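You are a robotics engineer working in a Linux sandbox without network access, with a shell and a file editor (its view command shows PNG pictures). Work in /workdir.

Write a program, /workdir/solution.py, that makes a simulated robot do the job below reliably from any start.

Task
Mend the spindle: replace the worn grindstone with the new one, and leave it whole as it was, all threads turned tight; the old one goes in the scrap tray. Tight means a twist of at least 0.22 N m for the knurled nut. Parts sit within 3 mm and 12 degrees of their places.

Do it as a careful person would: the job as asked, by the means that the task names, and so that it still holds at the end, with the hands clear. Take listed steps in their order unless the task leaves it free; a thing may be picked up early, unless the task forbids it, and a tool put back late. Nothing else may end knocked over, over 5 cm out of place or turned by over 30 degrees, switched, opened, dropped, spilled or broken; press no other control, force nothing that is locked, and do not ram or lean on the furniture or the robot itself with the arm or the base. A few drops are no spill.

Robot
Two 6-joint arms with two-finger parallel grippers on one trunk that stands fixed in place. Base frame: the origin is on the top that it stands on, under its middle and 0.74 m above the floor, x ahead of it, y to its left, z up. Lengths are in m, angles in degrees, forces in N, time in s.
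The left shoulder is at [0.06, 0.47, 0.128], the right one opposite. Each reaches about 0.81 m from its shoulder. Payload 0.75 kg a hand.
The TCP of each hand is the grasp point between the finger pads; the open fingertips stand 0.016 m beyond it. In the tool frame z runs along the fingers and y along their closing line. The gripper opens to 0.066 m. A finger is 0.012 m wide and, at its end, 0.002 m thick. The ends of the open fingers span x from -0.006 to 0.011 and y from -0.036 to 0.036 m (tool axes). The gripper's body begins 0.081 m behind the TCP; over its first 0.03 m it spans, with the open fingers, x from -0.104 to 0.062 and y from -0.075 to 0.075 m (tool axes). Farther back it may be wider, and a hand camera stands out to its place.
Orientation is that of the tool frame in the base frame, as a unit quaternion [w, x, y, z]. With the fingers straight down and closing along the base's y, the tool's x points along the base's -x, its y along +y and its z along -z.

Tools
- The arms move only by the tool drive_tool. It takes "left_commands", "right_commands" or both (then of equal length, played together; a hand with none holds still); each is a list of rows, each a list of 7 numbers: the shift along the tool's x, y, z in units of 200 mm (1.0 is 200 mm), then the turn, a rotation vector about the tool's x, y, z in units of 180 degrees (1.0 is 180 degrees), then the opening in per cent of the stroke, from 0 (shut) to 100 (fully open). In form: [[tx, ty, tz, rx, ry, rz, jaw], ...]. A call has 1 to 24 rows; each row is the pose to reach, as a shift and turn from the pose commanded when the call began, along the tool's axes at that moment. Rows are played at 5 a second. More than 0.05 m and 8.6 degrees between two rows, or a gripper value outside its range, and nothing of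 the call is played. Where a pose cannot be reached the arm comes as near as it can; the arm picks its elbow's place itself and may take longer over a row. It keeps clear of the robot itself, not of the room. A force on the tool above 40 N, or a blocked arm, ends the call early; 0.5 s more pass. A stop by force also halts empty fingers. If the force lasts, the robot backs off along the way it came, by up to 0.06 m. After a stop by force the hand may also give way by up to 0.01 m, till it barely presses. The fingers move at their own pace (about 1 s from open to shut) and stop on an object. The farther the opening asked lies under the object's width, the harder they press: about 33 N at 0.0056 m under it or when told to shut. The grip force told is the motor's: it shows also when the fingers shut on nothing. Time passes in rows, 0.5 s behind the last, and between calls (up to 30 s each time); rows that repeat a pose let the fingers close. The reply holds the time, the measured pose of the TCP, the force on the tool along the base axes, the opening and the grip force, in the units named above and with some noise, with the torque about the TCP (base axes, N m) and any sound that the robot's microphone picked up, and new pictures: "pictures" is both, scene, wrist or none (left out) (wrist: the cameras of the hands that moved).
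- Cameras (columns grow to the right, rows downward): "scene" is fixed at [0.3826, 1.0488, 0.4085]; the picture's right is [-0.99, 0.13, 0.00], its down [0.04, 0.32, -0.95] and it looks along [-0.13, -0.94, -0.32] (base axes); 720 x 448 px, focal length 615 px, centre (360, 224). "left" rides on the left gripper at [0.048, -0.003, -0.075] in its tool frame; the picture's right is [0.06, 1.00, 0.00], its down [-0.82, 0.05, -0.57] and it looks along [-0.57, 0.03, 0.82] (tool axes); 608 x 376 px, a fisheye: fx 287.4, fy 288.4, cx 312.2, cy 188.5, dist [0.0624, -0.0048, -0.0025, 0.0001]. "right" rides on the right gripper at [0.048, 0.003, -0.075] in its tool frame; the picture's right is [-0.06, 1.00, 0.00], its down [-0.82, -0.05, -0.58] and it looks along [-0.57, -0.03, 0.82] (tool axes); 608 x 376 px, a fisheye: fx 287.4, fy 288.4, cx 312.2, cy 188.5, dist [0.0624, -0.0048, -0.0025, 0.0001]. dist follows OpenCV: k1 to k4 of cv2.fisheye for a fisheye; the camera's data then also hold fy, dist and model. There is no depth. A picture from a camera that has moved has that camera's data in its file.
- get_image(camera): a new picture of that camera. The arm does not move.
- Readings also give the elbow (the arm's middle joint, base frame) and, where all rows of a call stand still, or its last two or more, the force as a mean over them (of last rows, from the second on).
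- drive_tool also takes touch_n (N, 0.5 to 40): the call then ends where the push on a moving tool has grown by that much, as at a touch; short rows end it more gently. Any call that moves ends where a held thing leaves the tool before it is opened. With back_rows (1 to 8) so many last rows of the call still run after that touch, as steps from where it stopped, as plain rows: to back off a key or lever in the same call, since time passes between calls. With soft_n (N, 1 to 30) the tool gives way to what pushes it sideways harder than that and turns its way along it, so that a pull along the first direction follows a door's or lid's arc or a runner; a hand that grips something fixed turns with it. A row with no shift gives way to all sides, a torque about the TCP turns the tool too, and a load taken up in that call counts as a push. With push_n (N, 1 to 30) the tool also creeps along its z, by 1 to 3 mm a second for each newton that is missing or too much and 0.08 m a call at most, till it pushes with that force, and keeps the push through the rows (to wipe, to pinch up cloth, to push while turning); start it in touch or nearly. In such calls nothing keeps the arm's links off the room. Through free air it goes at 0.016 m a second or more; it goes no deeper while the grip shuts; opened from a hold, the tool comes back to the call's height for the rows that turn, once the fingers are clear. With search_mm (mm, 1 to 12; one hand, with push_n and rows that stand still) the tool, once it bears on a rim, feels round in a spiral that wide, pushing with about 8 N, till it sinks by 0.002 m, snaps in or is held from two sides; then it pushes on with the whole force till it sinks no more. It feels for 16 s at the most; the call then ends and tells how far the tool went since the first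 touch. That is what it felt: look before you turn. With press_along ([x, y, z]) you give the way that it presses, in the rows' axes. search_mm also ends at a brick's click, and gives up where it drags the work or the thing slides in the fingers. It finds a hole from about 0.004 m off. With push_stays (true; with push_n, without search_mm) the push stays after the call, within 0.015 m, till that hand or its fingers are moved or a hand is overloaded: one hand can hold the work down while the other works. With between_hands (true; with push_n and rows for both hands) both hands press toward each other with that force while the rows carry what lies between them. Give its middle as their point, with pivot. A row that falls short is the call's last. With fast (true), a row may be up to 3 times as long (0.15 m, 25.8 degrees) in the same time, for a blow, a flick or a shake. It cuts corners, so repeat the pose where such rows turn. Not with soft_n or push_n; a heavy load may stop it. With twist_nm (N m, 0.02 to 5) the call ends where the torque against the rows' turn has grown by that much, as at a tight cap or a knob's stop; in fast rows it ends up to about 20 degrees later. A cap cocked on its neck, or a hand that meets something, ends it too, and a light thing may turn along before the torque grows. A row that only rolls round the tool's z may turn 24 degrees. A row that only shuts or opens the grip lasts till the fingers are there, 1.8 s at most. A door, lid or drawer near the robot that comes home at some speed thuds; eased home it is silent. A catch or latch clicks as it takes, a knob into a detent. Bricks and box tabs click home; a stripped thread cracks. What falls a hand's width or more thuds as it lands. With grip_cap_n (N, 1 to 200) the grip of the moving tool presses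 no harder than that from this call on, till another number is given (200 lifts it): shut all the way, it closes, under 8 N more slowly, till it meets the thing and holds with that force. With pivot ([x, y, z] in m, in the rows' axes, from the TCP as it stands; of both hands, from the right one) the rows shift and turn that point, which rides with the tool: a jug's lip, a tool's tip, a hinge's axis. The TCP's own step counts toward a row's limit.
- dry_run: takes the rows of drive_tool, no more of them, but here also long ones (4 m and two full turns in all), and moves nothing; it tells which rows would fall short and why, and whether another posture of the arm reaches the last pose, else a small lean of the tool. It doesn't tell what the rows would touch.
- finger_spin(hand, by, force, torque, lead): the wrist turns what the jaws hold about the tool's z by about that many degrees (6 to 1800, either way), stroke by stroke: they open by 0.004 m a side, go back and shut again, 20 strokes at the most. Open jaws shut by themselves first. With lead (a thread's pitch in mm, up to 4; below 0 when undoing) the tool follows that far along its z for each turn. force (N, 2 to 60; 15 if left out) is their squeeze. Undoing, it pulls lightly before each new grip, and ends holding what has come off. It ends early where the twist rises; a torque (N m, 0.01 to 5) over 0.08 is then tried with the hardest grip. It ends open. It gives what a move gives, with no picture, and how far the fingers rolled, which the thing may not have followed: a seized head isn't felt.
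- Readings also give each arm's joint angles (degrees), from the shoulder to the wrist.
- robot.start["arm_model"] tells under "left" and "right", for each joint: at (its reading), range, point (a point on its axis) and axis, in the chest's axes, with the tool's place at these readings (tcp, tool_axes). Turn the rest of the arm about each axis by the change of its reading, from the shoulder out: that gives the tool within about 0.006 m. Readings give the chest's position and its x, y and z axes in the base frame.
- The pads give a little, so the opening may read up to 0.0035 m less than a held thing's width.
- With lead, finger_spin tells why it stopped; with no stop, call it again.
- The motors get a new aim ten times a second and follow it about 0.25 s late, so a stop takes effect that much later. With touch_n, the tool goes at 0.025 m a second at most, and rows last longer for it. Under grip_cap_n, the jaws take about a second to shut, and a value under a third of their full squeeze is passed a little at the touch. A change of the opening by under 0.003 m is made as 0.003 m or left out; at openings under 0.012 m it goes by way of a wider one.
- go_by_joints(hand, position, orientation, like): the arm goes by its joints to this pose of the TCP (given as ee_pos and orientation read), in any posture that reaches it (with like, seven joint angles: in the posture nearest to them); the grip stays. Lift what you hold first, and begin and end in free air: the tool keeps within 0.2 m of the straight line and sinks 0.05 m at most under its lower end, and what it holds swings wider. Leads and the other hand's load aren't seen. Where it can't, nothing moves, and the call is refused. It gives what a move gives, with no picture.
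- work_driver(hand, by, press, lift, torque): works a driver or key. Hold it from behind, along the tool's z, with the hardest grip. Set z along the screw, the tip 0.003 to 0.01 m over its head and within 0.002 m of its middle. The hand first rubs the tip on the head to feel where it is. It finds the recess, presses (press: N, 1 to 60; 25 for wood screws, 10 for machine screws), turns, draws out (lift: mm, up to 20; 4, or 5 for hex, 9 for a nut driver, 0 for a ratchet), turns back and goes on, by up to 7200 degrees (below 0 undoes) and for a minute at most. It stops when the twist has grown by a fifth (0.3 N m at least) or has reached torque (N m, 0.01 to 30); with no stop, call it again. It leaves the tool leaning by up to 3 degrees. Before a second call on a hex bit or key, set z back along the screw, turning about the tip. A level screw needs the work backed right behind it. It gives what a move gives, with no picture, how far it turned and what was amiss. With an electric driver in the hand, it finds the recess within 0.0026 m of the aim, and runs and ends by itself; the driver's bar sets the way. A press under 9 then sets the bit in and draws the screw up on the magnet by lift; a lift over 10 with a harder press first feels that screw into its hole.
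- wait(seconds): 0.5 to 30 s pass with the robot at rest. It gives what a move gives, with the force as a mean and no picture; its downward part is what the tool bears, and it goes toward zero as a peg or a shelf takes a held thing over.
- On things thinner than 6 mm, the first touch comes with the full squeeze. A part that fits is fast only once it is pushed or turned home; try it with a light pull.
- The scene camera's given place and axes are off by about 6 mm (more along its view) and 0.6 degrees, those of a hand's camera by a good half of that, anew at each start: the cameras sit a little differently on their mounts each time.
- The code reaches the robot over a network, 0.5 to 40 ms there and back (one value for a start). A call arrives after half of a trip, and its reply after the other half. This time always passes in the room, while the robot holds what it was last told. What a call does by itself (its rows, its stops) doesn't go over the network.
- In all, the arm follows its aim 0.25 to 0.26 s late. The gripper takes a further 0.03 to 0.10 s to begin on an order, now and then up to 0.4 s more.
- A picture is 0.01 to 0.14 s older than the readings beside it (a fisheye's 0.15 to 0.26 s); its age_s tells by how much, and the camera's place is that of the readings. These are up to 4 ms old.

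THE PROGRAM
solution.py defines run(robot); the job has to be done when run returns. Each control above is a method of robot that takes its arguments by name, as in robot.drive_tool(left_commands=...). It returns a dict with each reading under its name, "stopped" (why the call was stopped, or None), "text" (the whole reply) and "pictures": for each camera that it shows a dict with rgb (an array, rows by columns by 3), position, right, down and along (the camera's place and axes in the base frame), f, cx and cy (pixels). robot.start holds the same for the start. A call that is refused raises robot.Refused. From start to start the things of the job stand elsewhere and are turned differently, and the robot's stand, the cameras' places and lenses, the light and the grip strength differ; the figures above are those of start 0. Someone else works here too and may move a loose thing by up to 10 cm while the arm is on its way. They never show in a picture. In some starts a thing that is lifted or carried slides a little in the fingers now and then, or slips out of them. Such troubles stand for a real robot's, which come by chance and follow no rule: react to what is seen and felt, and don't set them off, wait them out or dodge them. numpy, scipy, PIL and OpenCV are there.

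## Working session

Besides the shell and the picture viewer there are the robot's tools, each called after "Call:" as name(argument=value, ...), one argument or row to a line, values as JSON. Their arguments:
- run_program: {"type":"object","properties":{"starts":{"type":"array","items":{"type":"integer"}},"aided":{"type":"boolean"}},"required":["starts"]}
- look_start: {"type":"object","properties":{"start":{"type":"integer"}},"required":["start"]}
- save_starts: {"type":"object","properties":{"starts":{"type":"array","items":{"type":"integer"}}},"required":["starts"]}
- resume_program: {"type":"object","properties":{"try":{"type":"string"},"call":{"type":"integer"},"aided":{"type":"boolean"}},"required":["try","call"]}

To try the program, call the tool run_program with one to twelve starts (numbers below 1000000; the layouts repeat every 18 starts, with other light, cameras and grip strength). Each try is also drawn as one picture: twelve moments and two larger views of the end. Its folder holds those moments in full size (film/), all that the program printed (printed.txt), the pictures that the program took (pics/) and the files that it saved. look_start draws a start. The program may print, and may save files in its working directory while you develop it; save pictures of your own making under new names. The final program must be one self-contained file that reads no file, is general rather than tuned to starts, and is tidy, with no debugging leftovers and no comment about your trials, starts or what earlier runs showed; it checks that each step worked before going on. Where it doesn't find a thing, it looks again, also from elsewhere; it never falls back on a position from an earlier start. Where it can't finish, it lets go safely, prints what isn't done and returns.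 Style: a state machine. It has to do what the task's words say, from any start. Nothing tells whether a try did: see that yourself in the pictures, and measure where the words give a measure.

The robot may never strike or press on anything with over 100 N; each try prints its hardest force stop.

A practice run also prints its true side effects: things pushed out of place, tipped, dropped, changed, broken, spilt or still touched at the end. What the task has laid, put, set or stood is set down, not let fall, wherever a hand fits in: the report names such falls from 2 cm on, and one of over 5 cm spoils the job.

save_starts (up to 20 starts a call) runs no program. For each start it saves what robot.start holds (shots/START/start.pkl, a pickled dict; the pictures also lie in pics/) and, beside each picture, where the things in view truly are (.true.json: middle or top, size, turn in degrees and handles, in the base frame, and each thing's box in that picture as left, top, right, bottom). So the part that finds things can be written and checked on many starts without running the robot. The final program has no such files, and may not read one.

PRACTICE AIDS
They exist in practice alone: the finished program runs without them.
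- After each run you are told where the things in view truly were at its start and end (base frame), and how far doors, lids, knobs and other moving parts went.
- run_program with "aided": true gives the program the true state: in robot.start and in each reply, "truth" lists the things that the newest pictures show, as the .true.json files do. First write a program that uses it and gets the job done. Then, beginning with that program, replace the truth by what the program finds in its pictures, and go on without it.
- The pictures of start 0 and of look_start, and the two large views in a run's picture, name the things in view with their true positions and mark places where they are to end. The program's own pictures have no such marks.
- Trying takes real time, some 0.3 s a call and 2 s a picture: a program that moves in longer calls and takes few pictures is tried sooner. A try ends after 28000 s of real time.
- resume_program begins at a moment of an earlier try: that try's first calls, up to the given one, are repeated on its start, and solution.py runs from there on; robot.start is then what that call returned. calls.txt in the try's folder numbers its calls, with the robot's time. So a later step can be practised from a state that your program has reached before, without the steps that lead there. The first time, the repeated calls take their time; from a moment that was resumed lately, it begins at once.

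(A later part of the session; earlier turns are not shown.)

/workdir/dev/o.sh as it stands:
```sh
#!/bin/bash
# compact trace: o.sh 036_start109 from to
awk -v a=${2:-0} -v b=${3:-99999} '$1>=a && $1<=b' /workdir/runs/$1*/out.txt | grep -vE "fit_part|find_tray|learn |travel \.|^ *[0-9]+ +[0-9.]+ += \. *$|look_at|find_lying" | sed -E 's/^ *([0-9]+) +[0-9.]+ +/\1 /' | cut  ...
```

```bash
cd /workdir; cat dev/src/a_geometry.py dev/src/b_photo.py
```

```text
"""Change the grindstone of the spindle.

Guard, nut and flange are taken off and parked on the table, the worn stone goes into the
scrap tray, and the new stone, flange, nut and guard are fitted again.  Every move is aimed
with the hand cameras.  Lengths are in metres, joint angles in radians, other angles in
degrees, and poses are 4 x 4 matrices.
"""
from dataclasses import dataclass, field
from enum import Enum
from itertools import product

import cv2
import numpy as np
from scipy.signal import fftconvolve
from scipy.spatial.transform import Rotation


class Setback(Exception):
    """A step did not work out; it may be tried again."""


# ---------------------------------------------------------------------------------- geometry

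UP = np.array([0.0, 0.0, 1.0])


def about(axis, radians):
    """Rotation matrices about a coordinate axis (0, 1 or 2), for any array of angles."""
    i, j = (axis + 1) % 3, (axis + 2) % 3
    matrix = np.zeros(np.shape(radians) + (3, 3))
    matrix[..., axis, axis] = 1
    matrix[..., i, i] = matrix[..., j, j] = np.cos(radians)
    matrix[..., j, i] = np.sin(radians)
    matrix[..., i, j] = -np.sin(radians)
    return matrix


def frame(rotation, position):
    shape = np.broadcast_shapes(np.shape(rotation)[:-2], np.shape(position)[:-1])
    pose = np.zeros(shape + (4, 4))
    pose[..., :3, :3], pose[..., :3, 3], pose[..., 3, 3] = rotation, position, 1
    return pose


def upright(position, yaw=0.0):
    return frame(about(2, np.radians(yaw)), position)


def tipped(position, yaw, tilt):
    """A pose whose z axis leans by `tilt` toward the heading `yaw`."""
    return frame(about(2, np.radians(yaw)) @ about(1, np.radians(tilt)), position)


def tilt_of(pose):
    return np.degrees(np.arccos(np.clip(pose[..., 2, 2], -1, 1)))


def lean_of(tool):
    """Degrees by which a hand leans about its closing line."""
    return np.degrees(np.arctan2(tool[..., 2, 0], -tool[..., 2, 2]))


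def inverse(pose):
    return np.linalg.inv(pose)


def apply(pose, points):
    return points @ np.swapaxes(pose[..., :3, :3], -1, -2) + pose[..., None, :3, 3]


def raised(pose, height):
    return upright(np.multiply.outer(height, UP)) @ pose


def nudge(step):
    """The pose of a small step: a rotation vector, then a shift."""
    return frame(Rotation.from_rotvec(step[..., :3]).as_matrix(), step[..., 3:])


def step_of(pose):
    return np.r_[Rotation.from_matrix(pose[:3, :3]).as_rotvec(), pose[:3, 3]]


def spread(degrees, metres):
    """Covariance of a step, from its standard deviations."""
    return np.diag(np.r_[np.radians(degrees) * np.ones(3), metres * np.ones(3)] ** 2)


def distance(a, b):
    """Distance on the table's plane."""
    a, b = np.asarray(a), np.asarray(b)
    return np.hypot(a[..., 0] - b[..., 0], a[..., 1] - b[..., 1])


def wrapped(degrees):
    return (degrees + 180) % 360 - 180


def grid(xs, ys, z=0.0):
    """Points of a level grid, indexed [y, x]."""
    x, y = np.meshgrid(xs, ys)
    return np.dstack([x, y, np.full(x.shape, z)])


def span(half, step):
    count = int(round(half / step))
    return np.arange(-count, count + 1) * step


def heading(vector):
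    return np.degrees(np.arctan2(vector[..., 1], vector[..., 0]))


def angle_between(a, b):
    """Degrees by which the orientations of poses differ."""
    trace = (a[..., :3, :3] * b[..., :3, :3]).sum(axis=(-1, -2))
    return np.degrees(np.arccos(np.clip((trace - 1) / 2, -1, 1)))


def hand_pose(point, yaw, lean, at=np.zeros(3)):
    """Tool pose with the fingers down and the place `at` of the tool frame at `point`.

    The hand leans about its closing line, the wrist moving toward the heading `yaw`."""
    return tipped(point, yaw, np.add(lean, 180)) @ upright(-np.asarray(at))


# -------------------------------------------------------------------------------- kinematics

UPPER_ARM, FOREARM, WRIST_TO_TCP = np.hypot(0.06, 0.3), 0.3, 0.2
ELBOW_BEND = np.arctan2(0.06, 0.3)


def elbow_of(shoulder, q):
    link = about(2, q[..., 0]) @ about(1, q[..., 1] + ELBOW_BEND)
    return shoulder + UPPER_ARM * link[..., 2]


def pose_of(shoulder, q):
    forearm = about(2, q[..., 0]) @ about(1, q[..., 1] + q[..., 2])
    tool = forearm @ about(2, q[..., 3]) @ about(1, q[..., 4]) @ about(2, q[..., 5])
    wrist = elbow_of(shoulder, q) + FOREARM * forearm[..., 2]
    return frame(tool, wrist + WRIST_TO_TCP * tool[..., 2])


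def joints_of(shoulder, pose):
    """Elbow-up joint angles for tool poses; the arm is stretched where they are too far."""
    x, y, z = np.moveaxis(pose[..., :3, 3] - WRIST_TO_TCP * pose[..., :3, 2] - shoulder, -1, 0)
    cosine = (x * x + y * y + z * z - UPPER_ARM ** 2 - FOREARM ** 2) / (2 * UPPER_ARM * FOREARM)
    elbow = np.arccos(np.clip(cosine, -1, 1))
    swing = np.arctan2(y, x)
    tip = np.arctan2(np.hypot(x, y), z) - np.arctan2(FOREARM * np.sin(elbow),
                                                     UPPER_ARM + FOREARM * np.cos(elbow))
    w = np.swapaxes(about(2, swing) @ about(1, tip + elbow), -1, -2) @ pose[..., :3, :3]
    return np.stack([swing, tip - ELBOW_BEND, elbow + ELBOW_BEND,
                     np.arctan2(w[..., 1, 2], w[..., 0, 2]),
                     np.arccos(np.clip(w[..., 2, 2], -1, 1)),
                     np.arctan2(w[..., 2, 1], -w[..., 2, 0])], axis=-1)


# ---------------------------------------------------------------------------------- pictures

PINHOLE = (1 / 3, 2 / 15, 17 / 315, 62 / 2835)      # a plain lens in the fisheye's terms


def camera_pose(picture):
    u, _, v = np.linalg.svd(np.array([picture['right'], picture['down'], picture['along']]).T)
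    return frame(u @ v, np.array(picture['position']))


def blur(image, sigma):
    return cv2.GaussianBlur(image.astype(np.float32), (0, 0), sigma)


def slopes(image):
    return (cv2.Sobel(image, cv2.CV_32F, 1, 0, scale=1 / 8),
            cv2.Sobel(image, cv2.CV_32F, 0, 1, scale=1 / 8))


def sample(image, pixels, border=cv2.BORDER_REPLICATE):
    """Interpolated values of an image at an array of pixel positions."""
    flat = pixels.reshape(len(pixels), -1, 2).astype(np.float32)
    values = cv2.remap(image, flat, None, cv2.INTER_LINEAR, borderMode=border)
    return values.reshape(pixels.shape[:-1] + image.shape[2:])


def morphed(image, operation, size):
    disc = cv2.getStructuringElement(cv2.MORPH_ELLIPSE, (size, size))
    return cv2.morphologyEx(image, operation, disc)


def colour_share(rgb, colour):
    """How clearly pixels have a colour, from 0 to 1."""
    r, g, b = np.moveaxis(rgb, -1, 0)
    excess = {'red': r - np.maximum(g, b) - np.maximum(g - b, 0),
              'pink': 2.7 * (r - g - np.maximum(g - b, 0)),
              'yellow': np.minimum(r, g) - b - 0.3 * abs(r - g),
              'blue': 0.88 * b - r}[colour]
    return np.clip((excess / (rgb.max(axis=-1) + 15) - 0.1) / 0.15, 0, 1).astype(np.float32)


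def camera_tint(picture):
    """The colour cast of a hand camera, from the grey fingers in its lower corners."""
    colour = picture['rgb'][-46:-6, np.r_[10:110, -110:-10]].mean(axis=(0, 1)) + 1
    return colour / colour.max()


class Photo:
    """A picture, with the camera's pose and the pixels that the fingers leave free."""

    def __init__(self, picture, pose, tint=1.0):
        self.pose = pose
        self.focus = np.array([picture['f'], picture.get('fy', picture['f'])])
        self.middle = np.array([picture['cx'], picture['cy']])
        self.bend = np.r_[picture.get('dist', PINHOLE)[::-1], 1]
        self.rgb = blur(np.minimum(picture['rgb'] / tint, 255), 0.8)
        self.slopes = slopes(blur(self.rgb, 1))
        self.free = np.zeros(self.rgb.shape[:2], np.float32)
        self.free[4:-4, 4:-4] = 1
        grey = self.rgb.mean(axis=2)
        slope = np.linalg.norm(np.dstack(slopes(self.rgb)), axis=2)
        self.grain = 1 + 1.5 * float(np.percentile(slope[grey >= np.median(grey)], 35))

    def pixels(self, points):
        x, y, z = np.tensordot(self.pose[:3, :3].T, points - self.pose[:3, 3], (1, -1))
        radius = np.sqrt(x * x + y * y) + 1e-12
        angle = np.minimum(np.arctan2(radius, z), 1.5)
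        scale = angle * np.polyval(self.bend, angle * angle) / radius
        return np.stack([x * scale, y * scale], axis=-1) * self.focus + self.middle

    def shows(self, pixels):
        return sample(self.free, pixels, cv2.BORDER_CONSTANT) > 0.5

    def eye(self, pose):
        """The camera's place in the frame of a pose."""
        return (inverse(pose) @ self.pose)[..., :3, 3]

    def pixel_size(self, point):
        return np.linalg.norm(point - self.pose[:3, 3]) / self.focus[0]


# An outline is an array of edge points: position, direction of the edge, and contrast
# (1 where the thing is known to be darker than what lies around it, else 0).

def circle(radius, z, count=48, centre=(0, 0), contrast=0):
    angle = np.linspace(0, 2 * np.pi, count, endpoint=False)
    c, s, one = np.cos(angle), np.sin(angle), np.ones(count)
    return np.c_[centre[0] + radius * c, centre[1] + radius * s, z * one, -s, c, 0 * one,
                 contrast * one]


def segment(start, end, count, contrast=0):
    way = np.subtract(end, start)
    points = start + np.outer((np.arange(count) + 0.5) / count, way)
    return np.c_[points, np.tile(np.r_[way / np.linalg.norm(way), contrast], (count, 1))]


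def project(photo, outline, pose):
    """Pixel positions of an outline and its outward normals in the picture."""
    pixels = photo.pixels(apply(pose, outline[:, :3]))
    along = photo.pixels(apply(pose, outline[:, :3] + 1e-4 * outline[:, 3:6])) - pixels
    along /= np.linalg.norm(along, axis=1, keepdims=True)
    return pixels, np.c_[-along[:, 1], along[:, 0]]


def edge_strength(change, contrast):
    """Strength of colour changes across edges (axes: edge point, trial, colour)."""
    signed = np.maximum(change.sum(axis=-1), 0) / np.sqrt(3)
    return np.where(contrast[:, None] > 0, signed, np.linalg.norm(change, axis=-1))


def best_shift(photo, pixels, normals, contrast, reach):
    """The shift in pixels that lays the most outline points on edges."""
    shifts = grid(span(reach, 1), span(reach, 1))[..., :2].reshape(-1, 2)
    across, down = (sample(slope, pixels[:, None] + shifts) for slope in photo.slopes)
    change = across * normals[:, None, :1] + down * normals[:, None, 1:]
    askew = np.linalg.norm(across * normals[:, None, 1:] - down * normals[:, None, :1], axis=-1)
    strength = edge_strength(change, contrast)
    score = (strength / (strength + 2 * askew + 2 * photo.grain)).mean(axis=0)
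    return shifts[np.argmax(score * (1 - 0.1 * (shifts ** 2).sum(axis=1) / reach ** 2))]


def nearest_edges(photo, pixels, normals, contrast, reach):
    """For each outline point: how far along its normal an edge lies, and how clear it is."""
    steps = span(reach + 1, 0.5)
    line = pixels[:, None] + steps[:, None] * normals[:, None]
    aside = 1.2 * normals[:, None, ::-1] * [1, -1]
    profile = sum(sample(photo.rgb, line + k * aside) for k in (-1, 0, 1)) / 3
    strength = edge_strength((profile[:, 3:] - profile[:, :-3]) / 1.5, contrast)
    steps = steps[:-3] + 0.75
    left, mid, right = strength[:, :-2], strength[:, 1:-1], strength[:, 2:]
    peaks = mid * (mid >= left) * (mid >= right)
    pick = np.arange(len(pixels)), np.argmax(peaks * np.exp(-(steps[1:-1] / reach) ** 2), axis=1)
    a, b, c = left[pick], mid[pick], right[pick]
    offset = steps[1:-1][pick[1]] + 0.25 * np.clip((c - a) / (2 * b - a - c + 1e-6), -1, 1)
    return offset, np.clip(peaks[pick] / photo.grain - 0.7, 0, 1.5) / 1.5


@dataclass
class Fit:
    pose: np.ndarray
    step: np.ndarray
    cov: np.ndarray
    match: np.ndarray
    shown: np.ndarray

    def quality(self, which=slice(None)):
        return self.match[which].sum() / max(self.shown[which].sum(), 8)


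def align(photo, outline, pose, cov, search=0, pieces=1, start=np.zeros(6)):
    """Move `pose` by a step of prior covariance `cov` till the outline lies on edges.

    With `search`, each of the outline's `pieces` (their number, or the indices at which it is
    cut) is first sought within so many pixels."""
    step, prior, contrast = start, np.linalg.inv(cov), outline[:, 6]
    posterior = cov

    def linearised():
        at = photo.pixels(apply(pose @ nudge(step + 1e-5 * np.eye(7, 6, -1)), outline[:, :3]))
        return at[0], np.moveaxis(at[1:] - at[0], 0, -1) / 1e-5

    def solve(targets, normals, weight, slack):
        nonlocal step, posterior
        for _ in range(4):
            pixels, jacobian = linearised()
            miss = ((targets - pixels) * normals).sum(axis=1)
            rows = np.einsum('ni,nij->nj', normals, jacobian)
            trust = weight / (1 + (miss / slack) ** 2)
            posterior = np.linalg.inv(prior + rows.T @ (trust[:, None] * rows))
            step = step + posterior @ (rows.T @ (trust * miss) - prior @ step)
        return miss

    if search:
        pixels, normals = project(photo, outline, pose @ nudge(step))
        shown = photo.shows(pixels)
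        for piece in np.array_split(np.arange(len(outline)), pieces):
            used = piece[shown[piece]]
            if len(used):
                pixels[piece] += best_shift(photo, pixels[used], normals[used], contrast[used],
                                            search)
        solve(pixels, normals, shown / 4, 50)
    for reach in (5, 3.5, 2.5, 2):
        pixels, normals = project(photo, outline, pose @ nudge(step))
        shown = photo.shows(pixels)
        offset, clarity = nearest_edges(photo, pixels, normals, contrast, reach)
        miss = solve(pixels + offset[:, None] * normals, normals, clarity * shown, reach / 3)
    return Fit(pose @ nudge(step), step, posterior, clarity * shown * (abs(miss) < 1), shown)
```

```bash
cd /workdir && sed -n 175,520p dev/src/c_things.py; sed -n 235,280p dev/src/d_arm.py
```

```text
                     [0.0081, y, FINGERTIP], [-0.002, y, FINGERTIP],
                     [-0.0055, y, -0.005]]) * [1, side, 1]


def finger_outline():
    edges = []
    for side in (-1, 1):
        corners = finger_corners(FULL_OPENING, side)[::side]
        for a, b in (corners[0:2], corners[3:5], corners[1:3] if side < 0 else corners[2:4]):
            edges.append(segment(a + (b - a) / 10, b - (b - a) / 10, 14, contrast=1))
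    return np.vstack(edges)


def mask_fingers(photo, width):
    """Mark the fingers in a photo whose pose is given in the tool frame."""
    height, breadth = photo.free.shape
    for side in (-1, 1):
        corners = finger_corners(width, side)
        corners[[0, 4]] += 2 * (corners[[0, 4]] - corners[[1, 3]])
        edge = photo.pixels(corners)
        border = 0 if side < 0 else breadth
        shape = np.int32(np.r_[edge, [[edge[4, 0], height], [border, height],
                                      [border, min(edge[0, 1], edge[1, 1] + 15)]]])
        cv2.fillPoly(photo.free, [shape], 0)
        cv2.polylines(photo.free, [shape], True, 0, 7)


def mask_part(photo, part, pose):
    shape = cv2.convexHull(np.int32(photo.pixels(apply(pose, part.hull()))))
    cv2.fillPoly(photo.free, [shape], 0)
    cv2.polylines(photo.free, [shape], True, 0, 15)


def unhidden(outline, eye, tiers):
    """The points of an outline that no cylinder (radius, bottom, top) on its axis hides."""
    points = outline[:, :3]
    sight = eye - points
    nearest = -(points * sight)[:, :2].sum(axis=1) / (sight[:, :2] ** 2).sum(axis=1)
    hidden, own = np.zeros(len(points), bool), distance(points, [0, 0])
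    for radius, bottom, top in tiers:
        levels = np.c_[[bottom + 0.0015, top - 0.0015]]
        enter, leave = np.sort((levels - points[:, 2]) / sight[:, 2], axis=0)
        share = np.clip(nearest, np.maximum(enter, 0), leave)
        passing = distance(points + share[:, None] * sight, [0, 0])
        hidden |= (leave > 0) & (passing < np.clip(own - 1e-5, radius - 1e-5, radius + 0.001))
    return outline[~hidden]


def ring_map(photo, points, cell, radii):
    """How well circles of these radii round each point of a level grid lie on edges."""
    pixels = photo.pixels(points)
    across, down = slopes(blur(sample(photo.rgb, pixels), 0.9))
    floor = (2 * photo.grain) ** 2
    weight = photo.shows(pixels) / ((across ** 2 + down ** 2).sum(axis=2) + floor)
    directions = ((across + 1j * down) ** 2).sum(axis=2) * weight
    maps = []
    for radius in radii:
        x, y, _ = np.moveaxis(grid(*[span(radius + 3 * cell, cell)] * 2), -1, 0)
        band = np.exp(-0.5 * ((np.hypot(x, y) - radius) / max(0.7 * cell, 0.02 * radius)) ** 2)
        kernel = np.complex64(band / band.sum() * np.exp(-2j * np.arctan2(y, x)))
        maps.append(fftconvolve(directions, kernel, 'same').real)
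    return maps


def shows_colour(photo, part, poses):
    """Share of the visible top that has the part's colour, or none if the part has none."""
    name, radius, height = part.colour or (None, 0.8 * part.rings[1][0], part.height)
    pixels = photo.pixels(apply(poses, circle(radius, height, 16)[:, :3]))
    rgb, shown = sample(photo.rgb, pixels), photo.shows(pixels)
    if name:
        share = colour_share(rgb, name)
    else:
        share = np.min([1 - colour_share(rgb, other) for other in ('red', 'blue')], axis=0)
    return (share * shown).sum(axis=-1) / np.maximum(shown.sum(axis=-1), 8)


def part_guesses(photo, part, near, reach, count=4):
    """Likely poses of a part that stands at the height of `near`, the best first."""
    cell = np.clip(photo.pixel_size(near + part.height * UP), 0.0006, 0.0014)
    offsets = span(reach + part.radius, cell)
    feet = grid(offsets, offsets) + near
    maps = []
    for height in {z for _, z in part.rings}:
        maps += ring_map(photo, feet + height * UP, cell, [r for r, z in part.rings if z == height])
    score = np.exp(np.log(np.maximum(maps, 0.03)).mean(axis=0)).astype(np.float32)
    peaks = (score == cv2.dilate(score, np.ones((9, 9)))) & (score > 0.07)
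    peaks &= distance(feet, near) <= reach
    if not peaks.any():
        return []
    poses = upright(feet[peaks])
    score = score[peaks] * shows_colour(photo, part, poses)
    return [(score[k], poses[k]) for k in np.argsort(-score)[:count] if score[k] > 0.05]


def fit_part(photo, part, pose, cov, search=0):
    """Refine the pose of a part, with `cov` for its top.  Returns it and a quality up to 1."""
    shaft = ((SHAFT_RADIUS, 0, SHAFT_TOP - pose[2, 3]),) if part.place == 'spindle' else ()
    outline = unhidden(part.outline(), photo.eye(pose), part.tiers + shaft)
    outline[:, 2] -= part.height
    top = upright(part.height * UP)
    fit = align(photo, outline, pose @ top, cov, search)
    pose = fit.pose @ inverse(top)
    radii = np.linalg.norm(outline[:, :2], axis=1)
    weakest = min(fit.quality(np.isclose(radii, radius)) for radius, _ in part.rings)
    colour = min(1, 2 * shows_colour(photo, part, pose[None])[0])
    return pose, colour * min(1, 2 * fit.shown.mean()) * (2 * fit.quality() + weakest) / 3


def surface_map(photo, surface):
    """1 where a photo shows a kind of surface, -1 where not, and 0 where it shows nothing."""
    grey = photo.rgb.mean(axis=2)
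    if surface == 'speckled':
        high, low = (morphed(grey, way, 9) for way in (cv2.MORPH_CLOSE, cv2.MORPH_OPEN))
        share = np.clip(((high - low) / (high + 10) - 0.08) / 0.12, 0, 1) * photo.free
    elif surface == 'black':
        share = np.clip((0.6 - grey / np.median(grey)) / 0.15, 0, 1)
        share -= colour_share(photo.rgb, 'red') * (share - 0.5)
    else:
        colours = ('pink', 'blue') if surface == 'pink' else (surface,)
        share = np.max([colour_share(blur(photo.rgb, 1.2), colour) for colour in colours], axis=0)
    share = morphed(morphed(share, cv2.MORPH_CLOSE, 9), cv2.MORPH_OPEN, 7)
    return (2 * share - 1) * photo.free


def covering(photo, part, pose, point, cell, windows):
    """Shift a pose till its silhouette covers most of maps of the level round a point.

    There is a map for each of the part's tiers.  Returns the cover and the pose."""
    eye, size, play = photo.pose[:3, 3], len(windows[0]), 14
    sight = apply(pose, part.hull()) - eye
    shadow = eye + sight * (point - eye)[2] / sight[:, 2:]
    corners = np.int32(np.round((shadow - shadow.mean(axis=0))[:, :2] / cell)) + size // 2 - play
    cover = 0
    for window, rims in zip(windows, np.split(corners, len(part.tiers))):
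        shape = np.zeros((size - 2 * play,) * 2, np.float32)
        cv2.fillConvexPoly(shape, cv2.convexHull(rims), 1)
        cover = cover + cv2.matchTemplate(window, shape, cv2.TM_CCORR)
    _, best, _, (x, y) = cv2.minMaxLoc(cover)
    shift = point - shadow.mean(axis=0) + cell * np.array([x - play, y - play, 0])
    return best, upright(shift) @ pose


def patch_guesses(photo, part, near, reach):
    """Poses in which a part would cover a patch of its surface, at each of its likely tilts."""
    size = np.cbrt(part.radius ** 2 * part.height)
    cell, half = size / 16, int(28 + 12 * part.height / size)
    points = grid(*[span(reach + half * cell, cell)] * 2, 0.7 * part.radius) + near
    maps = [sample(surface_map(photo, surface), photo.pixels(points), cv2.BORDER_CONSTANT)
            for surface in part.surfaces]
    patches = blur(np.maximum(maps[0], 0), 10) - blur(np.maximum(maps[0], 0), 24)
    patches[distance(points, near) > reach] = 0
    peaks = np.argwhere((patches == cv2.dilate(patches, np.ones((25, 25)))) & (patches > 0.15))
    for y, x in sorted(peaks.tolist(), key=lambda peak: -patches[tuple(peak)])[:3]:
        windows = [cv2.getRectSubPix(each, (2 * half + 1,) * 2, (x, y)) for each in maps]
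        for tilt in part.tilts:
            rests = part.rests(points[y, x] - 0.7 * part.radius * UP, tilt, 10)
            found = [covering(photo, part, pose, points[y, x], cell, windows) for pose in rests]
            covers = np.array([cover for cover, _ in found])
            turns = (np.arange(len(found)) - covers.argmax()) / len(found)
            for k in {covers.argmax(), np.argmax(covers * (np.cos(2 * np.pi * turns) < 0))}:
                if covers[k] > 100:
                    yield found[k][1]


def fit_lying(photos, part, pose, cov, search=8):
    """Refine any pose of a part in some photos.  Returns it, a quality, and a weight of proof."""
    middle, fits = upright(part.height / 2 * UP), []
    for photo in photos * 2:
        outline = part.edges(photo.eye(pose))
        if not len(outline):
            return pose, 0, -np.inf
        outline[:, 2] -= part.height / 2
        fits.append(align(photo, outline, pose @ middle, cov, search))
        pose = fits[-1].pose @ inverse(middle)
        if len(photos) > 1:
            cov = fits[-1].cov + spread([1.5, 1.5, 0.1], 0.003)
    match, shown = (np.concatenate(values) for values in
                    zip(*[(fit.match, fit.shown) for fit in fits[len(photos):]]))
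    quality = match.sum() / max(shown.sum(), 0.7 * len(shown))
    return pose, quality, match.sum() - 0.4 * shown.sum()


def find_lying(photos, part, near, reach):
    """Fits of a part that may lie any way up at the height of `near`, the best first."""
    tilts = [tilt for tilt in part.tilts if tilt == 0 or (part.flat and abs(tilt - 90) > 35)]
    guesses = []
    for photo in photos:
        for _, pose in part_guesses(photo, part, near, reach, 2):
            guesses += [rest for tilt in tilts for rest in part.rests(pose[:3, 3], tilt, 90)]
        if part.surfaces:
            guesses += patch_guesses(photo, part, near, reach)
    fits = [fit_lying(photos, part, pose, spread([7, 7, 0.1], 0.005)) for pose in guesses]
    return sorted(fits, key=lambda fit: -fit[2])


def guard_fit(photo, guard, foot, yaws):
    """For each yaw: how well the guard's open side then agrees with the red of its wall."""
    wall = np.array([circle(guard.radius, z, 240)[:, :3] for z in (0.012, 0.024, 0.036)])
    sight = photo.pose[:2, 3] - foot[:2] - wall[0, :, :2]
    facing = (sight * wall[0, :, :2]).sum(axis=1) / np.linalg.norm(sight, axis=1) / guard.radius
    pixels = photo.pixels(wall + foot)
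    red = (2 * sample(colour_share(photo.rgb, 'red'), pixels) - 1) * photo.shows(pixels)
    is_open = abs(wrapped(heading(wall[0]) - np.c_[yaws] + 90)) < GUARD_GAP
    return np.where(is_open, -0.5, 0.5) @ (red.mean(axis=0) * np.maximum(facing - 0.2, 0))


def red_patches(picture):
    """Where a picture shows red, with a margin."""
    return morphed(colour_share(blur(picture['rgb'], 0.8), 'red'), cv2.MORPH_DILATE, 7)


def stray_red(picture, known, guard):
    """The area of red in a picture that is neither known nor where the guard is thought to be."""
    photo = Photo(picture, camera_pose(picture))
    mask_part(photo, guard, guard.pose)
    stray = morphed(colour_share(photo.rgb, 'red') * photo.free * (1 - known), cv2.MORPH_OPEN, 5)
    return stray.sum() * photo.pixel_size(guard.middle) ** 2


def sides(corners, count):
    """The outlines of a polygon's sides, short of its corners."""
    ends = zip(corners, np.roll(corners, -1, axis=0))
    return [segment(a + (b - a) / 16, b - (b - a) / 16, count) for a, b in ends]


def spindle_outline(photo, pose, guard):
    """What a camera sees of the edges of the spindle's plate and its guard."""
    eye = photo.eye(pose)
    edges = [circle(0.0045, 0.0135, 12, screw, contrast=1) for screw in SCREW_PLACE * CORNERS]
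    edges += [side for side in sides(np.c_[PLATE_HALF * CORNERS, np.full(4, PLATE_TOP)], 24)
              if np.cross(side[0, 3:6], eye - side[0, :3])[2] > -0.0035]
    edges.append(guard.outline() + [0, 0, guard.seat, 0, 0, 0, 0])
    return unhidden(np.vstack(edges), eye, np.add(guard.tiers, [0, 0, guard.seat]))


def plate_guess(photo, axis):
    """The pose of the plate, but for half a turn, from the place of its axis."""
    cell = 0.0015
    offsets = span(0.125, cell)
    pixels = photo.pixels(grid(offsets, offsets, PLATE_TOP) + axis)
    shown = photo.shows(pixels)
    grey = np.log(sample(photo.rgb, pixels).mean(axis=2) + 20)
    spots = np.clip(blur(grey, 5) - blur(grey, 1.5), 0, 0.4) * shown
    edges = [blur(np.tanh(abs(slope) * 30) * shown, 1) for slope in slopes(blur(grey, 1))]
    shifts = grid(span(0.012, cell), span(0.012, cell)).reshape(-1, 3)
    screws, corners = (np.c_[half * CORNERS, np.zeros(4)] for half in (SCREW_PLACE, PLATE_HALF))
    rim = np.vstack(sides(corners, 12))
    best = (-1, None)
    for yaw in range(0, 180, 2):
        poses = upright(shifts, yaw)
        at_screws, at_rim = (apply(poses, p[:, :3])[..., :2] / cell + len(offsets) // 2
                             for p in (screws, rim))
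        way = abs(rim[:, 3:6] @ poses[0, :3, :3].T)
        on_edge = sample(edges[0], at_rim) * way[:, 1] + sample(edges[1], at_rim) * way[:, 0]
        score = sample(spots, at_screws).sum(axis=1) + on_edge.mean(axis=1)
        if score.max() > best[0]:
            best = score.max(), upright(axis + shifts[score.argmax()], yaw)
    return best[1]


def find_tray(photo, near, reach):
    """The tray's pose, and the share of it that was seen."""
    cell = 0.002 + reach / 150
    offsets = span(reach + 0.09, cell)
    points = grid(offsets + near[0], offsets + near[1], TRAY_RIM - 0.004)
    pixels = photo.pixels(points)
    yellow = sample(colour_share(photo.rgb, 'yellow'), pixels)
    evidence = (2 * yellow - 1) * photo.shows(pixels)
    patch = grid(span(0.09, cell), span(0.09, cell))
    aside = 0.1 * distance(points, near) + (distance(points, near) > reach)
    best = (None, -1)
    for yaw in range(0, 180, 6):
        inside = (abs(patch @ about(2, np.radians(yaw)))[..., :2] < TRAY_HALF).all(axis=2)
        score = fftconvolve(evidence, np.float32(inside / inside.sum()), 'same')
        k = np.unravel_index(np.argmax(score - aside), score.shape)
        if score[k] > best[1]:
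            best = upright(points[k] * [1, 1, 0], yaw), score[k]
    return best


def print_map(photo, known):
    """1 where a photo shows print on bright paper, -1 where not, 0 over the known things."""
    shown = photo.free.copy()
    for points in known:
        cv2.fillPoly(shown, [cv2.convexHull(np.int32(photo.pixels(points)))], 0)
    grey = photo.rgb.mean(axis=2)
    bright = 0.6 * np.percentile(grey[shown > 0], 75)
    ink = False
    for size, contrast in ((13, 0.07), (95, 0.3)):
        paper = np.float32(morphed(np.uint8(grey * shown), cv2.MORPH_CLOSE, size))
        ink |= (paper - grey > contrast * paper + 2 * photo.grain) & (paper > bright)
    filled = morphed(morphed(np.uint8(ink * shown), cv2.MORPH_CLOSE, 45), cv2.MORPH_OPEN, 9)
    return blur((2.0 * filled - 1) * shown, 2)


def find_leaflet(photos, spindle, known):
    """The pose of the leaflet's stand, which faces the spindle; None where none is near."""
    (half, depth), top = LEAFLET_HALF, LEAFLET_TOP
    x, z, _ = grid(np.linspace(0.015 - half, half - 0.015, 13),
                   np.linspace(0.012, top - 0.012, 8)).reshape(-1, 3).T
    face = np.c_[x, z / LEAFLET_SLOPE - depth, z]
    around = np.r_[face[:13] - [0, 0.015, 0.012], face[::13] - [0.025, 0, 0],
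                   face[12::13] + [0.025, 0, 0]]
    points = np.r_[face, around]
    weights = np.r_[np.ones(len(face)), -np.ones(len(around))] / len(face)
    maps = [print_map(photo, known) for photo in photos]

    def scores(poses):
        total, placed = np.zeros(len(poses)), apply(poses, points)
        for photo, printed in zip(photos, maps):
            eye = photo.eye(poses) - face.mean(axis=0)
            facing = np.clip(eye @ [0, -LEAFLET_SLOPE, 1] / np.linalg.norm(eye, axis=1), 0, 1)
            seen = sample(printed, photo.pixels(placed), cv2.BORDER_CONSTANT)
            total += facing * (seen @ weights)
        return total

    places = grid(span(0.6, 0.025), span(0.6, 0.025)).reshape(-1, 3)
    places = places[abs(distance(places, [0, 0]) - 0.38) < 0.22]
    poses = np.vstack([upright(places + spindle, heading(places) - 90 + turn)
                       for turn in span(48, 12)])
    for step in (0.012, 0.005):
        best = poses[np.argmax(scores(poses))]
        shifts = grid(span(3 * step, step), span(3 * step, step)).reshape(-1, 3)
        poses = best @ np.vstack([upright(shifts, turn) for turn in span(900 * step, 300 * step)])
    score = scores(poses)
    return poses[np.argmax(score)] if score.max() > 0.3 else None


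def bare_table(photos, spindle, points):
    """Which points of a grid some photo shows to be plain table top, like that at the spindle."""
    bare = np.zeros(points.shape[:2], bool)
    for photo in photos:
        pixels = photo.pixels(points)
        shade = np.log(blur(sample(photo.rgb, pixels), 0.8) + 10)
        plain = photo.shows(pixels) & (np.hypot(*slopes(shade)).max(axis=2) < 0.035)
        plain &= distance(points, photo.pose[:3, 3]) < 1.5 * photo.pose[2, 3]
        near = plain & (abs(distance(points, spindle) - 0.14) < 0.04)
        if near.sum() > 100:
            change = shade - np.median(shade[near], axis=0)
            alike = (np.ptp(change, axis=2) < 0.05) & (abs(change.mean(axis=2)) < 0.3)
            bare |= plain & alike
    return bare
        self.arms, self.guard = arms, guard
        self.state = np.zeros(15)
        self.cov = np.diag(np.r_[np.radians([0.8, 0.8, 1, 2, 2, 3.5] * 2), 0.04, 0.04, 0.2] ** 2)
        self.last_joints = {}

    def spindle(self, state=None):
        x, y, yaw = (self.state if state is None else state)[12:]
        return upright([x, y, 0], np.degrees(yaw))

    def learn(self, arm, photo, near):
        """Take in a photo that may show the guarded spindle near a point.  Returns if it did."""
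        guesses = part_guesses(arm.place_photo(photo), self.guard, near, 0.09, 1)
        if not guesses or guesses[0][0] < 0.15:
            return False
        guess = plate_guess(photo, guesses[0][1][:3, 3] * [1, 1, 0])
        if not self.last_joints:
            self.state[12:] = *guess[:2, 3], np.radians(heading(guess[:3, 0]))
        own = 6 * self.arms.index(arm) + np.arange(6)
        cov = self.cov.copy()
        moved = np.linalg.norm(photo.joints - self.last_joints.get(arm, photo.joints))
        cov[own, own] += np.radians(0.02 + 0.15 * moved) ** 2

        def seen(state):
            camera = pose_of(arm.shoulder, photo.joints + state[own]) @ arm.mount
            return inverse(camera) @ self.spindle(state)

        slope = np.array([step_of(inverse(seen(self.state)) @ seen(self.state + d)) / 1e-5
                          for d in 1e-5 * np.eye(15)]).T
        prior = slope @ cov @ slope.T + spread(0.05, 0.0002)
        pose = self.spindle()
        start = min((step_of(inverse(pose) @ guess @ upright(np.zeros(3), yaw))
                     for yaw in (0, 180)), key=np.linalg.norm)
        outline = spindle_outline(photo, pose @ nudge(start), self.guard)
        plate = outline[:, 2] < REST_TOP
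        fit = align(photo, outline, pose, prior, 16, [plate.sum()], start)
        if min(fit.quality(plate), fit.quality(~plate)) < 0.6 or fit.match.sum() < 80:
            return False
        gain = cov @ slope.T @ np.linalg.inv(prior)
        self.state = self.state + gain @ fit.step
        self.cov = cov - gain @ (prior - fit.cov) @ gain.T
        self.last_joints[arm] = photo.joints
        for k, each in enumerate(self.arms):
            each.offsets = self.state[6 * k:6 * k + 6]
        return True
```

Call:
run_program(
  starts=[289,291,292,295,296,298,299,300,301,302,304,305],
  aided=true,
)

```text
start 289: the program ran to its end; ended at 654 s after 573 calls; force stops 0; side effects: none; picture: runs/062_start289/film.png
truly, at the start (base frame, m): new grindstone middle [0.23, 0.049, 0.013], turned -135.0 degrees; clamp flange middle [0.177, 0.177, 0.093], turned -135.0 degrees; knurled nut middle [0.177, 0.177, 0.107], turned -135.0 degrees; wheel guard middle [0.177, 0.177, 0.08], turned -135.0 degrees; worn grindstone middle [0.177, 0.177, 0.074], turned -135.0 degrees; scrap tray top [0.382, 0.396, 0.004], turned -135.0 degrees; scrap tray middle [0.382, 0.396, 0.011], turned -135.0 degrees; leaflet middle [0.289, -0.129, 0.133], turned -140.0 degrees
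truly, at the end (base frame, m): new grindstone middle [0.177, 0.177, 0.074], turned -46.0 degrees; clamp flange middle [0.177, 0.176, 0.093], turned -166.0 degrees; knurled nut middle [0.177, 0.177, 0.107], turned 2.0 degrees; wheel guard middle [0.177, 0.177, 0.08], turned -136.0 degrees; worn grindstone middle [0.382, 0.396, 0.017], turned -31.0 degrees; scrap tray top [0.383, 0.396, 0.004], turned -135.0 degrees; scrap tray middle [0.383, 0.396, 0.011], turned -135.0 degrees; leaflet middle [0.289, -0.129, 0.133], turned -140.0 degrees
224 Trouble while trying to put the worn stone in the scrap tray: the left arm did not get there: stopped in row 5 (left hand): the held thing left the tool; the commanded pose is now the measured one
475 Trouble while trying to tighten the nut: the nut took only 0.30 N m
491 Trouble while trying to tighten the nut: the nut took only 0.30 N m
calls 573 t 654.4 real 963 from 01:51:09 cpu 53

start 291: the program ran to its end; ended at 922 s after 757 calls; force stops 0; side effects: none; picture: runs/062_start291/film.png
truly, at the start (base frame, m): new grindstone middle [0.183, 0.276, 0.013], turned -14.0 degrees; clamp flange middle [0.15, 0.0, 0.093], turned 90.0 degrees; wheel guard middle [0.15, 0.0, 0.08], turned 90.0 degrees; worn grindstone middle [0.15, 0.0, 0.074], turned 90.0 degrees; scrap tray top [0.16, -0.3, 0.004], turned 90.0 degrees; scrap tray middle [0.16, -0.3, 0.011], turned 90.0 degrees
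truly, at the end (base frame, m): new grindstone middle [0.15, 0.0, 0.074], turned 46.0 degrees; clamp flange middle [0.15, 0.0, 0.093], turned 55.0 degrees; knurled nut middle [0.15, 0.0, 0.107], turned 119.0 degrees; wheel guard middle [0.15, 0.0, 0.08], turned 91.0 degrees; worn grindstone middle [0.154, -0.301, 0.017], turned 91.0 degrees; scrap tray top [0.16, -0.3, 0.004], turned 90.0 degrees; scrap tray middle [0.16, -0.3, 0.011], turned 90.0 degrees
calls 757 t 922.2 real 1334 from 01:50:12 cpu 60

start 292: the program ran to its end; ended at 795 s after 609 calls; force stops 0; side effects: none; picture: runs/062_start292/film.png
truly, at the start (base frame, m): new grindstone middle [0.169, 0.275, 0.013], turned -93.0 degrees; clamp flange middle [0.15, 0.1, 0.093], turned 90.0 degrees; wheel guard middle [0.15, 0.1, 0.08], turned 90.0 degrees; worn grindstone middle [0.15, 0.1, 0.074], turned 90.0 degrees; scrap tray top [0.16, -0.2, 0.004], turned 90.0 degrees; scrap tray middle [0.16, -0.2, 0.011], turned 90.0 degrees
truly, at the end (base frame, m): new grindstone middle [0.15, 0.1, 0.074], turned -133.0 degrees; clamp flange middle [0.15, 0.1, 0.093], turned 91.0 degrees; wheel guard middle [0.15, 0.1, 0.08], turned 93.0 degrees; worn grindstone middle [0.16, -0.201, 0.017], turned -170.0 degrees; scrap tray top [0.16, -0.2, 0.004], turned 90.0 degrees; scrap tray middle [0.16, -0.2, 0.011], turned 90.0 degrees
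calls 609 t 794.8 real 1111 from 01:50:35 cpu 42

start 295: the program ran to its end; ended at 621 s after 523 calls; force stops 0; side effects: none; picture: runs/062_start295/film.png
truly, at the start (base frame, m): new grindstone middle [0.112, 0.027, 0.013], turned -164.0 degrees; clamp flange middle [0.247, 0.177, 0.093], turned -135.0 degrees; knurled nut middle [0.247, 0.177, 0.107], turned -135.0 degrees; wheel guard middle [0.248, 0.177, 0.08], turned -135.0 degrees; worn grindstone middle [0.247, 0.177, 0.074], turned -135.0 degrees; scrap tray top [0.453, 0.396, 0.004], turned -135.0 degrees; scrap tray middle [0.453, 0.396, 0.011], turned -135.0 degrees
truly, at the end (base frame, m): new grindstone middle [0.248, 0.177, 0.074], turned 126.0 degrees; clamp flange middle [0.247, 0.177, 0.093], turned -136.0 degrees; knurled nut middle [0.247, 0.177, 0.107], turned 3.0 degrees; wheel guard middle [0.248, 0.177, 0.08], turned -137.0 degrees; worn grindstone middle [0.454, 0.398, 0.017], turned -85.0 degrees; scrap tray top [0.453, 0.396, 0.004], turned -135.0 degrees; scrap tray middle [0.453, 0.396, 0.011], turned -135.0 degrees
calls 523 t 620.8 real 936 from 01:50:36 cpu 43

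start 296: the program ran to its end; ended at 624 s after 530 calls; force stops 0; side effects: none; picture: runs/062_start296/film.png
truly, at the start (base frame, m): new grindstone middle [0.092, 0.074, 0.013], turned -5.0 degrees; clamp flange middle [0.247, 0.177, 0.093], turned -135.0 degrees; wheel guard middle [0.248, 0.177, 0.08], turned -135.0 degrees; worn grindstone middle [0.247, 0.177, 0.074], turned -135.0 degrees; scrap tray top [0.453, 0.396, 0.004], turned -135.0 degrees; scrap tray middle [0.453, 0.396, 0.011], turned -135.0 degrees
truly, at the end (base frame, m): new grindstone middle [0.247, 0.177, 0.074], turned -95.0 degrees; clamp flange middle [0.248, 0.177, 0.093], turned -136.0 degrees; wheel guard middle [0.248, 0.177, 0.08], turned -135.0 degrees; worn grindstone middle [0.452, 0.399, 0.017], turned -85.0 degrees; scrap tray top [0.453, 0.396, 0.004], turned -135.0 degrees; scrap tray middle [0.453, 0.396, 0.011], turned -135.0 degrees
calls 530 t 624.2 real 941 from 01:51:08 cpu 43

start 298: the program ran to its end; ended at 748 s after 593 calls; force stops 0; side effects: none; picture: runs/062_start298/film.png
truly, at the start (base frame, m): new grindstone middle [0.133, 0.004, 0.013], turned 78.0 degrees; wheel guard middle [0.248, 0.177, 0.08], turned -135.0 degrees; worn grindstone middle [0.247, 0.177, 0.074], turned -135.0 degrees; scrap tray top [0.453, 0.396, 0.004], turned -135.0 degrees; scrap tray middle [0.453, 0.396, 0.011], turned -135.0 degrees
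truly, at the end (base frame, m): new grindstone middle [0.247, 0.177, 0.074], turned -2.0 degrees; wheel guard middle [0.248, 0.177, 0.08], turned -136.0 degrees; worn grindstone middle [0.453, 0.396, 0.017], turned -104.0 degrees; scrap tray top [0.453, 0.396, 0.004], turned -135.0 degrees; scrap tray middle [0.453, 0.396, 0.011], turned -135.0 degrees
212 Trouble while trying to put the worn stone in the scrap tray: the left arm did not get there: stopped in row 7 (left hand): the held thing left the tool; the commanded pose is now the measured one
213 Trouble: the left arm did not get there: stopped in row 1 (left hand): the held thing left the tool; the commanded pose is now the measured one
215 Trouble while trying to put the worn stone in the scrap tray: the worn stone does not sit well in the hand
239 Trouble while trying to put the worn stone in the scrap tray: the left arm did not get there: out of reach
504 Trouble while trying to tighten the nut: the nut took only 0.32 N m
calls 593 t 747.9 real 1102 from 01:50:12 cpu 84

start 299: the program ran to its end; ended at 679 s after 586 calls; force stops 0; side effects: none; picture: runs/062_start299/film.png
truly, at the start (base frame, m): new grindstone middle [0.029, -0.114, 0.013], turned -49.0 degrees; clamp flange middle [0.177, 0.106, 0.093], turned -135.0 degrees; wheel guard middle [0.177, 0.106, 0.08], turned -135.0 degrees; worn grindstone middle [0.177, 0.106, 0.074], turned -135.0 degrees; scrap tray top [0.382, 0.325, 0.004], turned -135.0 degrees; scrap tray middle [0.382, 0.325, 0.011], turned -135.0 degrees
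truly, at the end (base frame, m): new grindstone middle [0.177, 0.106, 0.074], turned -170.0 degrees; clamp flange middle [0.177, 0.106, 0.093], turned 43.0 degrees; wheel guard middle [0.177, 0.106, 0.08], turned -136.0 degrees; worn grindstone middle [0.384, 0.33, 0.017], turned -125.0 degrees; scrap tray top [0.382, 0.325, 0.004], turned -135.0 degrees; scrap tray middle [0.382, 0.325, 0.011], turned -135.0 degrees
474 Trouble while trying to tighten the nut: the nut took only 0.26 N m
493 Trouble while trying to tighten the nut: the nut took only 0.37 N m
calls 586 t 678.8 real 996 from 01:51:08 cpu 46

start 300: the program ran to its end; ended at 612 s after 515 calls; force stops 0; side effects: none; picture: runs/062_start300/film.png
truly, at the start (base frame, m): new grindstone middle [0.115, 0.068, 0.013], turned -106.0 degrees; wheel guard middle [0.248, 0.177, 0.08], turned -135.0 degrees; worn grindstone middle [0.247, 0.177, 0.074], turned -135.0 degrees; scrap tray top [0.453, 0.396, 0.004], turned -135.0 degrees; scrap tray middle [0.453, 0.396, 0.011], turned -135.0 degrees; leaflet middle [0.46, 0.069, 0.133], turned -116.0 degrees
truly, at the end (base frame, m): new grindstone middle [0.247, 0.177, 0.074], turned -166.0 degrees; wheel guard middle [0.248, 0.177, 0.08], turned -135.0 degrees; worn grindstone middle [0.454, 0.397, 0.017], turned -66.0 degrees; scrap tray top [0.453, 0.396, 0.004], turned -135.0 degrees; scrap tray middle [0.453, 0.396, 0.011], turned -135.0 degrees
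calls 515 t 612.1 real 907 from 01:50:31 cpu 39

start 301: the program ran to its end; ended at 774 s after 677 calls; force stops 0; side effects: none; picture: runs/062_start301/film.png
truly, at the start (base frame, m): new grindstone middle [0.198, 0.14, 0.013], turned 20.0 degrees; clamp flange middle [0.177, -0.035, 0.093], turned 135.0 degrees; wheel guard middle [0.177, -0.036, 0.08], turned 135.0 degrees; worn grindstone middle [0.177, -0.035, 0.074], turned 135.0 degrees; scrap tray top [0.396, -0.24, 0.004], turned 135.0 degrees; scrap tray middle [0.396, -0.24, 0.011], turned 135.0 degrees; leaflet middle [-0.107, -0.167, 0.133], turned 139.0 degrees
truly, at the end (base frame, m): new grindstone middle [0.177, -0.036, 0.074], turned 114.0 degrees; clamp flange middle [0.177, -0.036, 0.093], turned 113.0 degrees; knurled nut middle [0.177, -0.035, 0.107], turned -118.0 degrees; wheel guard middle [0.177, -0.036, 0.08], turned 134.0 degrees; worn grindstone middle [0.397, -0.244, 0.017], turned 170.0 degrees; scrap tray top [0.396, -0.24, 0.004], turned 135.0 degrees; scrap tray middle [0.396, -0.24, 0.011], turned 135.0 degrees
561 Trouble while trying to tighten the nut: the nut took only 0.32 N m
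575 Trouble while trying to tighten the nut: the nut took only 0.32 N m
calls 677 t 773.9 real 1106 from 01:50:36 cpu 45

start 302: the program ran to its end; ended at 658 s after 550 calls; force stops 0; side effects: none; picture: runs/062_start302/film.png
truly, at the start (base frame, m): new grindstone middle [0.108, -0.063, 0.013], turned -173.0 degrees; clamp flange middle [0.247, 0.177, 0.093], turned -135.0 degrees; wheel guard middle [0.248, 0.177, 0.08], turned -135.0 degrees; worn grindstone middle [0.247, 0.177, 0.074], turned -135.0 degrees; scrap tray top [0.453, 0.396, 0.004], turned -135.0 degrees; scrap tray middle [0.453, 0.396, 0.011], turned -135.0 degrees; leaflet middle [0.451, -0.003, 0.133], turned -150.0 degrees
truly, at the end (base frame, m): new grindstone middle [0.247, 0.177, 0.074], turned 127.0 degrees; clamp flange middle [0.248, 0.176, 0.093], turned -134.0 degrees; wheel guard middle [0.248, 0.177, 0.08], turned -135.0 degrees; worn grindstone middle [0.451, 0.395, 0.017], turned -85.0 degrees; scrap tray top [0.453, 0.396, 0.004], turned -135.0 degrees; scrap tray middle [0.453, 0.396, 0.011], turned -135.0 degrees
calls 550 t 657.6 real 1010 from 01:50:11 cpu 59

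start 304: the program ran to its end; ended at 660 s after 561 calls; force stops 0; side effects: none; picture: runs/062_start304/film.png
truly, at the start (base frame, m): new grindstone middle [0.069, 0.082, 0.013], turned 17.0 degrees; clamp flange middle [0.247, 0.177, 0.093], turned -135.0 degrees; wheel guard middle [0.248, 0.177, 0.08], turned -135.0 degrees; worn grindstone middle [0.247, 0.177, 0.074], turned -135.0 degrees; scrap tray top [0.453, 0.396, 0.004], turned -135.0 degrees; scrap tray middle [0.453, 0.396, 0.011], turned -135.0 degrees; leaflet middle [0.453, 0.085, 0.133], turned -128.0 degrees
truly, at the end (base frame, m): new grindstone middle [0.248, 0.177, 0.074], turned -24.0 degrees; clamp flange middle [0.247, 0.176, 0.093], turned -135.0 degrees; wheel guard middle [0.248, 0.177, 0.08], turned -136.0 degrees; worn grindstone middle [0.454, 0.397, 0.017], turned -75.0 degrees; scrap tray top [0.453, 0.396, 0.004], turned -135.0 degrees; scrap tray middle [0.453, 0.396, 0.011], turned -135.0 degrees; leaflet middle [0.453, 0.085, 0.133], turned -128.0 degrees
162 Trouble while trying to unscrew the nut: the left arm did not get there: stopped in row 3 (left hand): the held thing left the tool; the commanded pose is now the measured one
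calls 561 t 660.1 real 959 from 01:50:57 cpu 45

start 305: the program ran to its end; ended at 678 s after 562 calls; force stops 0; side effects: none; picture: runs/062_start305/film.png
truly, at the start (base frame, m): new grindstone middle [0.073, 0.101, 0.013], turned -167.0 degrees; clamp flange middle [0.248, -0.106, 0.093], turned 135.0 degrees; knurled nut middle [0.248, -0.106, 0.107], turned 135.0 degrees; wheel guard middle [0.247, -0.106, 0.08], turned 135.0 degrees; worn grindstone middle [0.248, -0.106, 0.074], turned 135.0 degrees; scrap tray top [0.481, -0.301, 0.004], turned 127.0 degrees; leaflet middle [0.174, -0.282, 0.133], turned 149.0 degrees; scrap tray middle [0.481, -0.301, 0.011], turned 127.0 degrees
truly, at the end (base frame, m): new grindstone middle [0.248, -0.106, 0.074], turned -66.0 degrees; clamp flange middle [0.248, -0.106, 0.093], turned -146.0 degrees; knurled nut middle [0.248, -0.106, 0.107], turned 107.0 degrees; wheel guard middle [0.247, -0.106, 0.08], turned 134.0 degrees; worn grindstone middle [0.485, -0.3, 0.017], turned 25.0 degrees; scrap tray top [0.481, -0.3, 0.004], turned 127.0 degrees; leaflet middle [0.174, -0.282, 0.133], turned 149.0 degrees; scrap tray middle [0.481, -0.3, 0.011], turned 127.0 degrees
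calls 562 t 677.9 real 1010 from 01:50:12 cpu 51
```

```bash
cd /workdir && dev/o.sh 062_start298 200 290 210
```

```text
201 settle left (249.4,177.7,111.1) y-60/l5 = None miss (0.4,0.2,0.5) 0.3deg
202 track . worn stone = True (248.1,180.3,62.8) err(1.1,3.3,1.8) tilt 0 yaw -135.0
209 lower left (249.6,177.6,85.9) y-60/l5 5 = False miss (-0.0,0.2,0.1) F [1.0, -1.1, 3.0]
211 check_hold left worn stone = . hold (0.7,0.3,22.1) w 0.0568 tip 0.0 err(1.1,3.0,2.9) tilt 0 yaw -135.0
211 = True w 0.0568 hold (0.7,0.3,22.1)
212 ** stopped: stopped in row 7 (left hand): the held thing left the tool; the commanded pose is now the measured one heard: None
212 Trouble while trying to put the worn stone in the scrap tray: the left arm did not get there: stopped in row 7 (left hand): the held thing left the tool; the commanded pose is now the measured one
212 recover 
213 ** stopped: stopped in row 1 (left hand): the held thing left the tool; the commanded pose is now the measured one heard: None
213 Trouble: the left arm did not get there: stopped in row 1 (left hand): the held thing left the tool; the commanded pose is now the measured one
213 worn_out 
213 bring worn stone tray
213 take worn stone tray
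213 = left 
213 lay_in_tray left
215 Trouble while trying to put the worn stone in the scrap tray: the worn stone does not sit well in the hand
215 recover 
217 worn_out 
217 bring worn stone tray
217 take worn stone tray
217 seek worn stone
239 Trouble while trying to put the worn stone in the scrap tray: the left arm did not get there: out of reach
239 recover 
239 worn_out 
239 bring worn stone tray
239 take worn stone tray
239 seek worn stone
251 examine worn stone (253.0,147.8,29.1)
256 put worn stone (250.0,179.2,64.3)@70 = None tilt 1 to 98 mid (250.0,179.2,76.8) true (248.0,177.0,74.0) tilt 0
256 = True 
256 choose_grip worn stone tray = (left, 0.066, (252.0,176.8,87.4) y-50/l5) 
256 take_hold left worn stone (252.0,176.8,87.4) y-50/l5 0.066
258 stray_red . . guard = 0 (240.4,359.6,0.6) err(0.4,1.6,0.6) tilt 0 yaw -135.0
259 track . worn stone = True (248.5,180.5,64.2) err(0.5,3.5,3.2) tilt 0 yaw -145.0
262 settle left (250.6,178.1,111.4) y-50/l5 = None miss (-0.3,-0.1,0.8) 0.4deg
263 track . worn stone = True (248.3,180.7,62.6) err(0.3,3.7,1.6) tilt 0 yaw -145.0
270 lower left (250.3,178.3,85.8) y-50/l5 5 = False miss (-0.6,-0.4,0.2) F [-0.5, -1.4, 3.8]
272 check_hold left worn stone = . hold (0.5,0.1,21.9) w 0.0573 tip 0.0 err(0.4,2.9,3.0) tilt 0 yaw -145.0
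272 = True w 0.0573 hold (0.5,0.1,21.9)
273 = left 
273 lay_in_tray left
276 check_hold left worn stone = . hold (1.0,0.3,21.8) w 0.0573 tip 1.1 err(-1.8,3.3,4.0) tilt 1 yaw -104.0
276 set_down left (450.4,399.3,4.0)@-10
286 lower left (453.2,398.5,-1.4) y-10/l5 5 = True miss (0.8,0.5,30.9) F [-2.3, 1.1, 8.7]
286 = True 
286 = left 
286 put worn stone (451.2,399.8,7.9)@-10 = None tilt 0 to -145 mid (451.2,399.8,20.4) true (453.0,396.0,16.0) tilt 0
288 let_go left tray = None 
288 check_tray 
```

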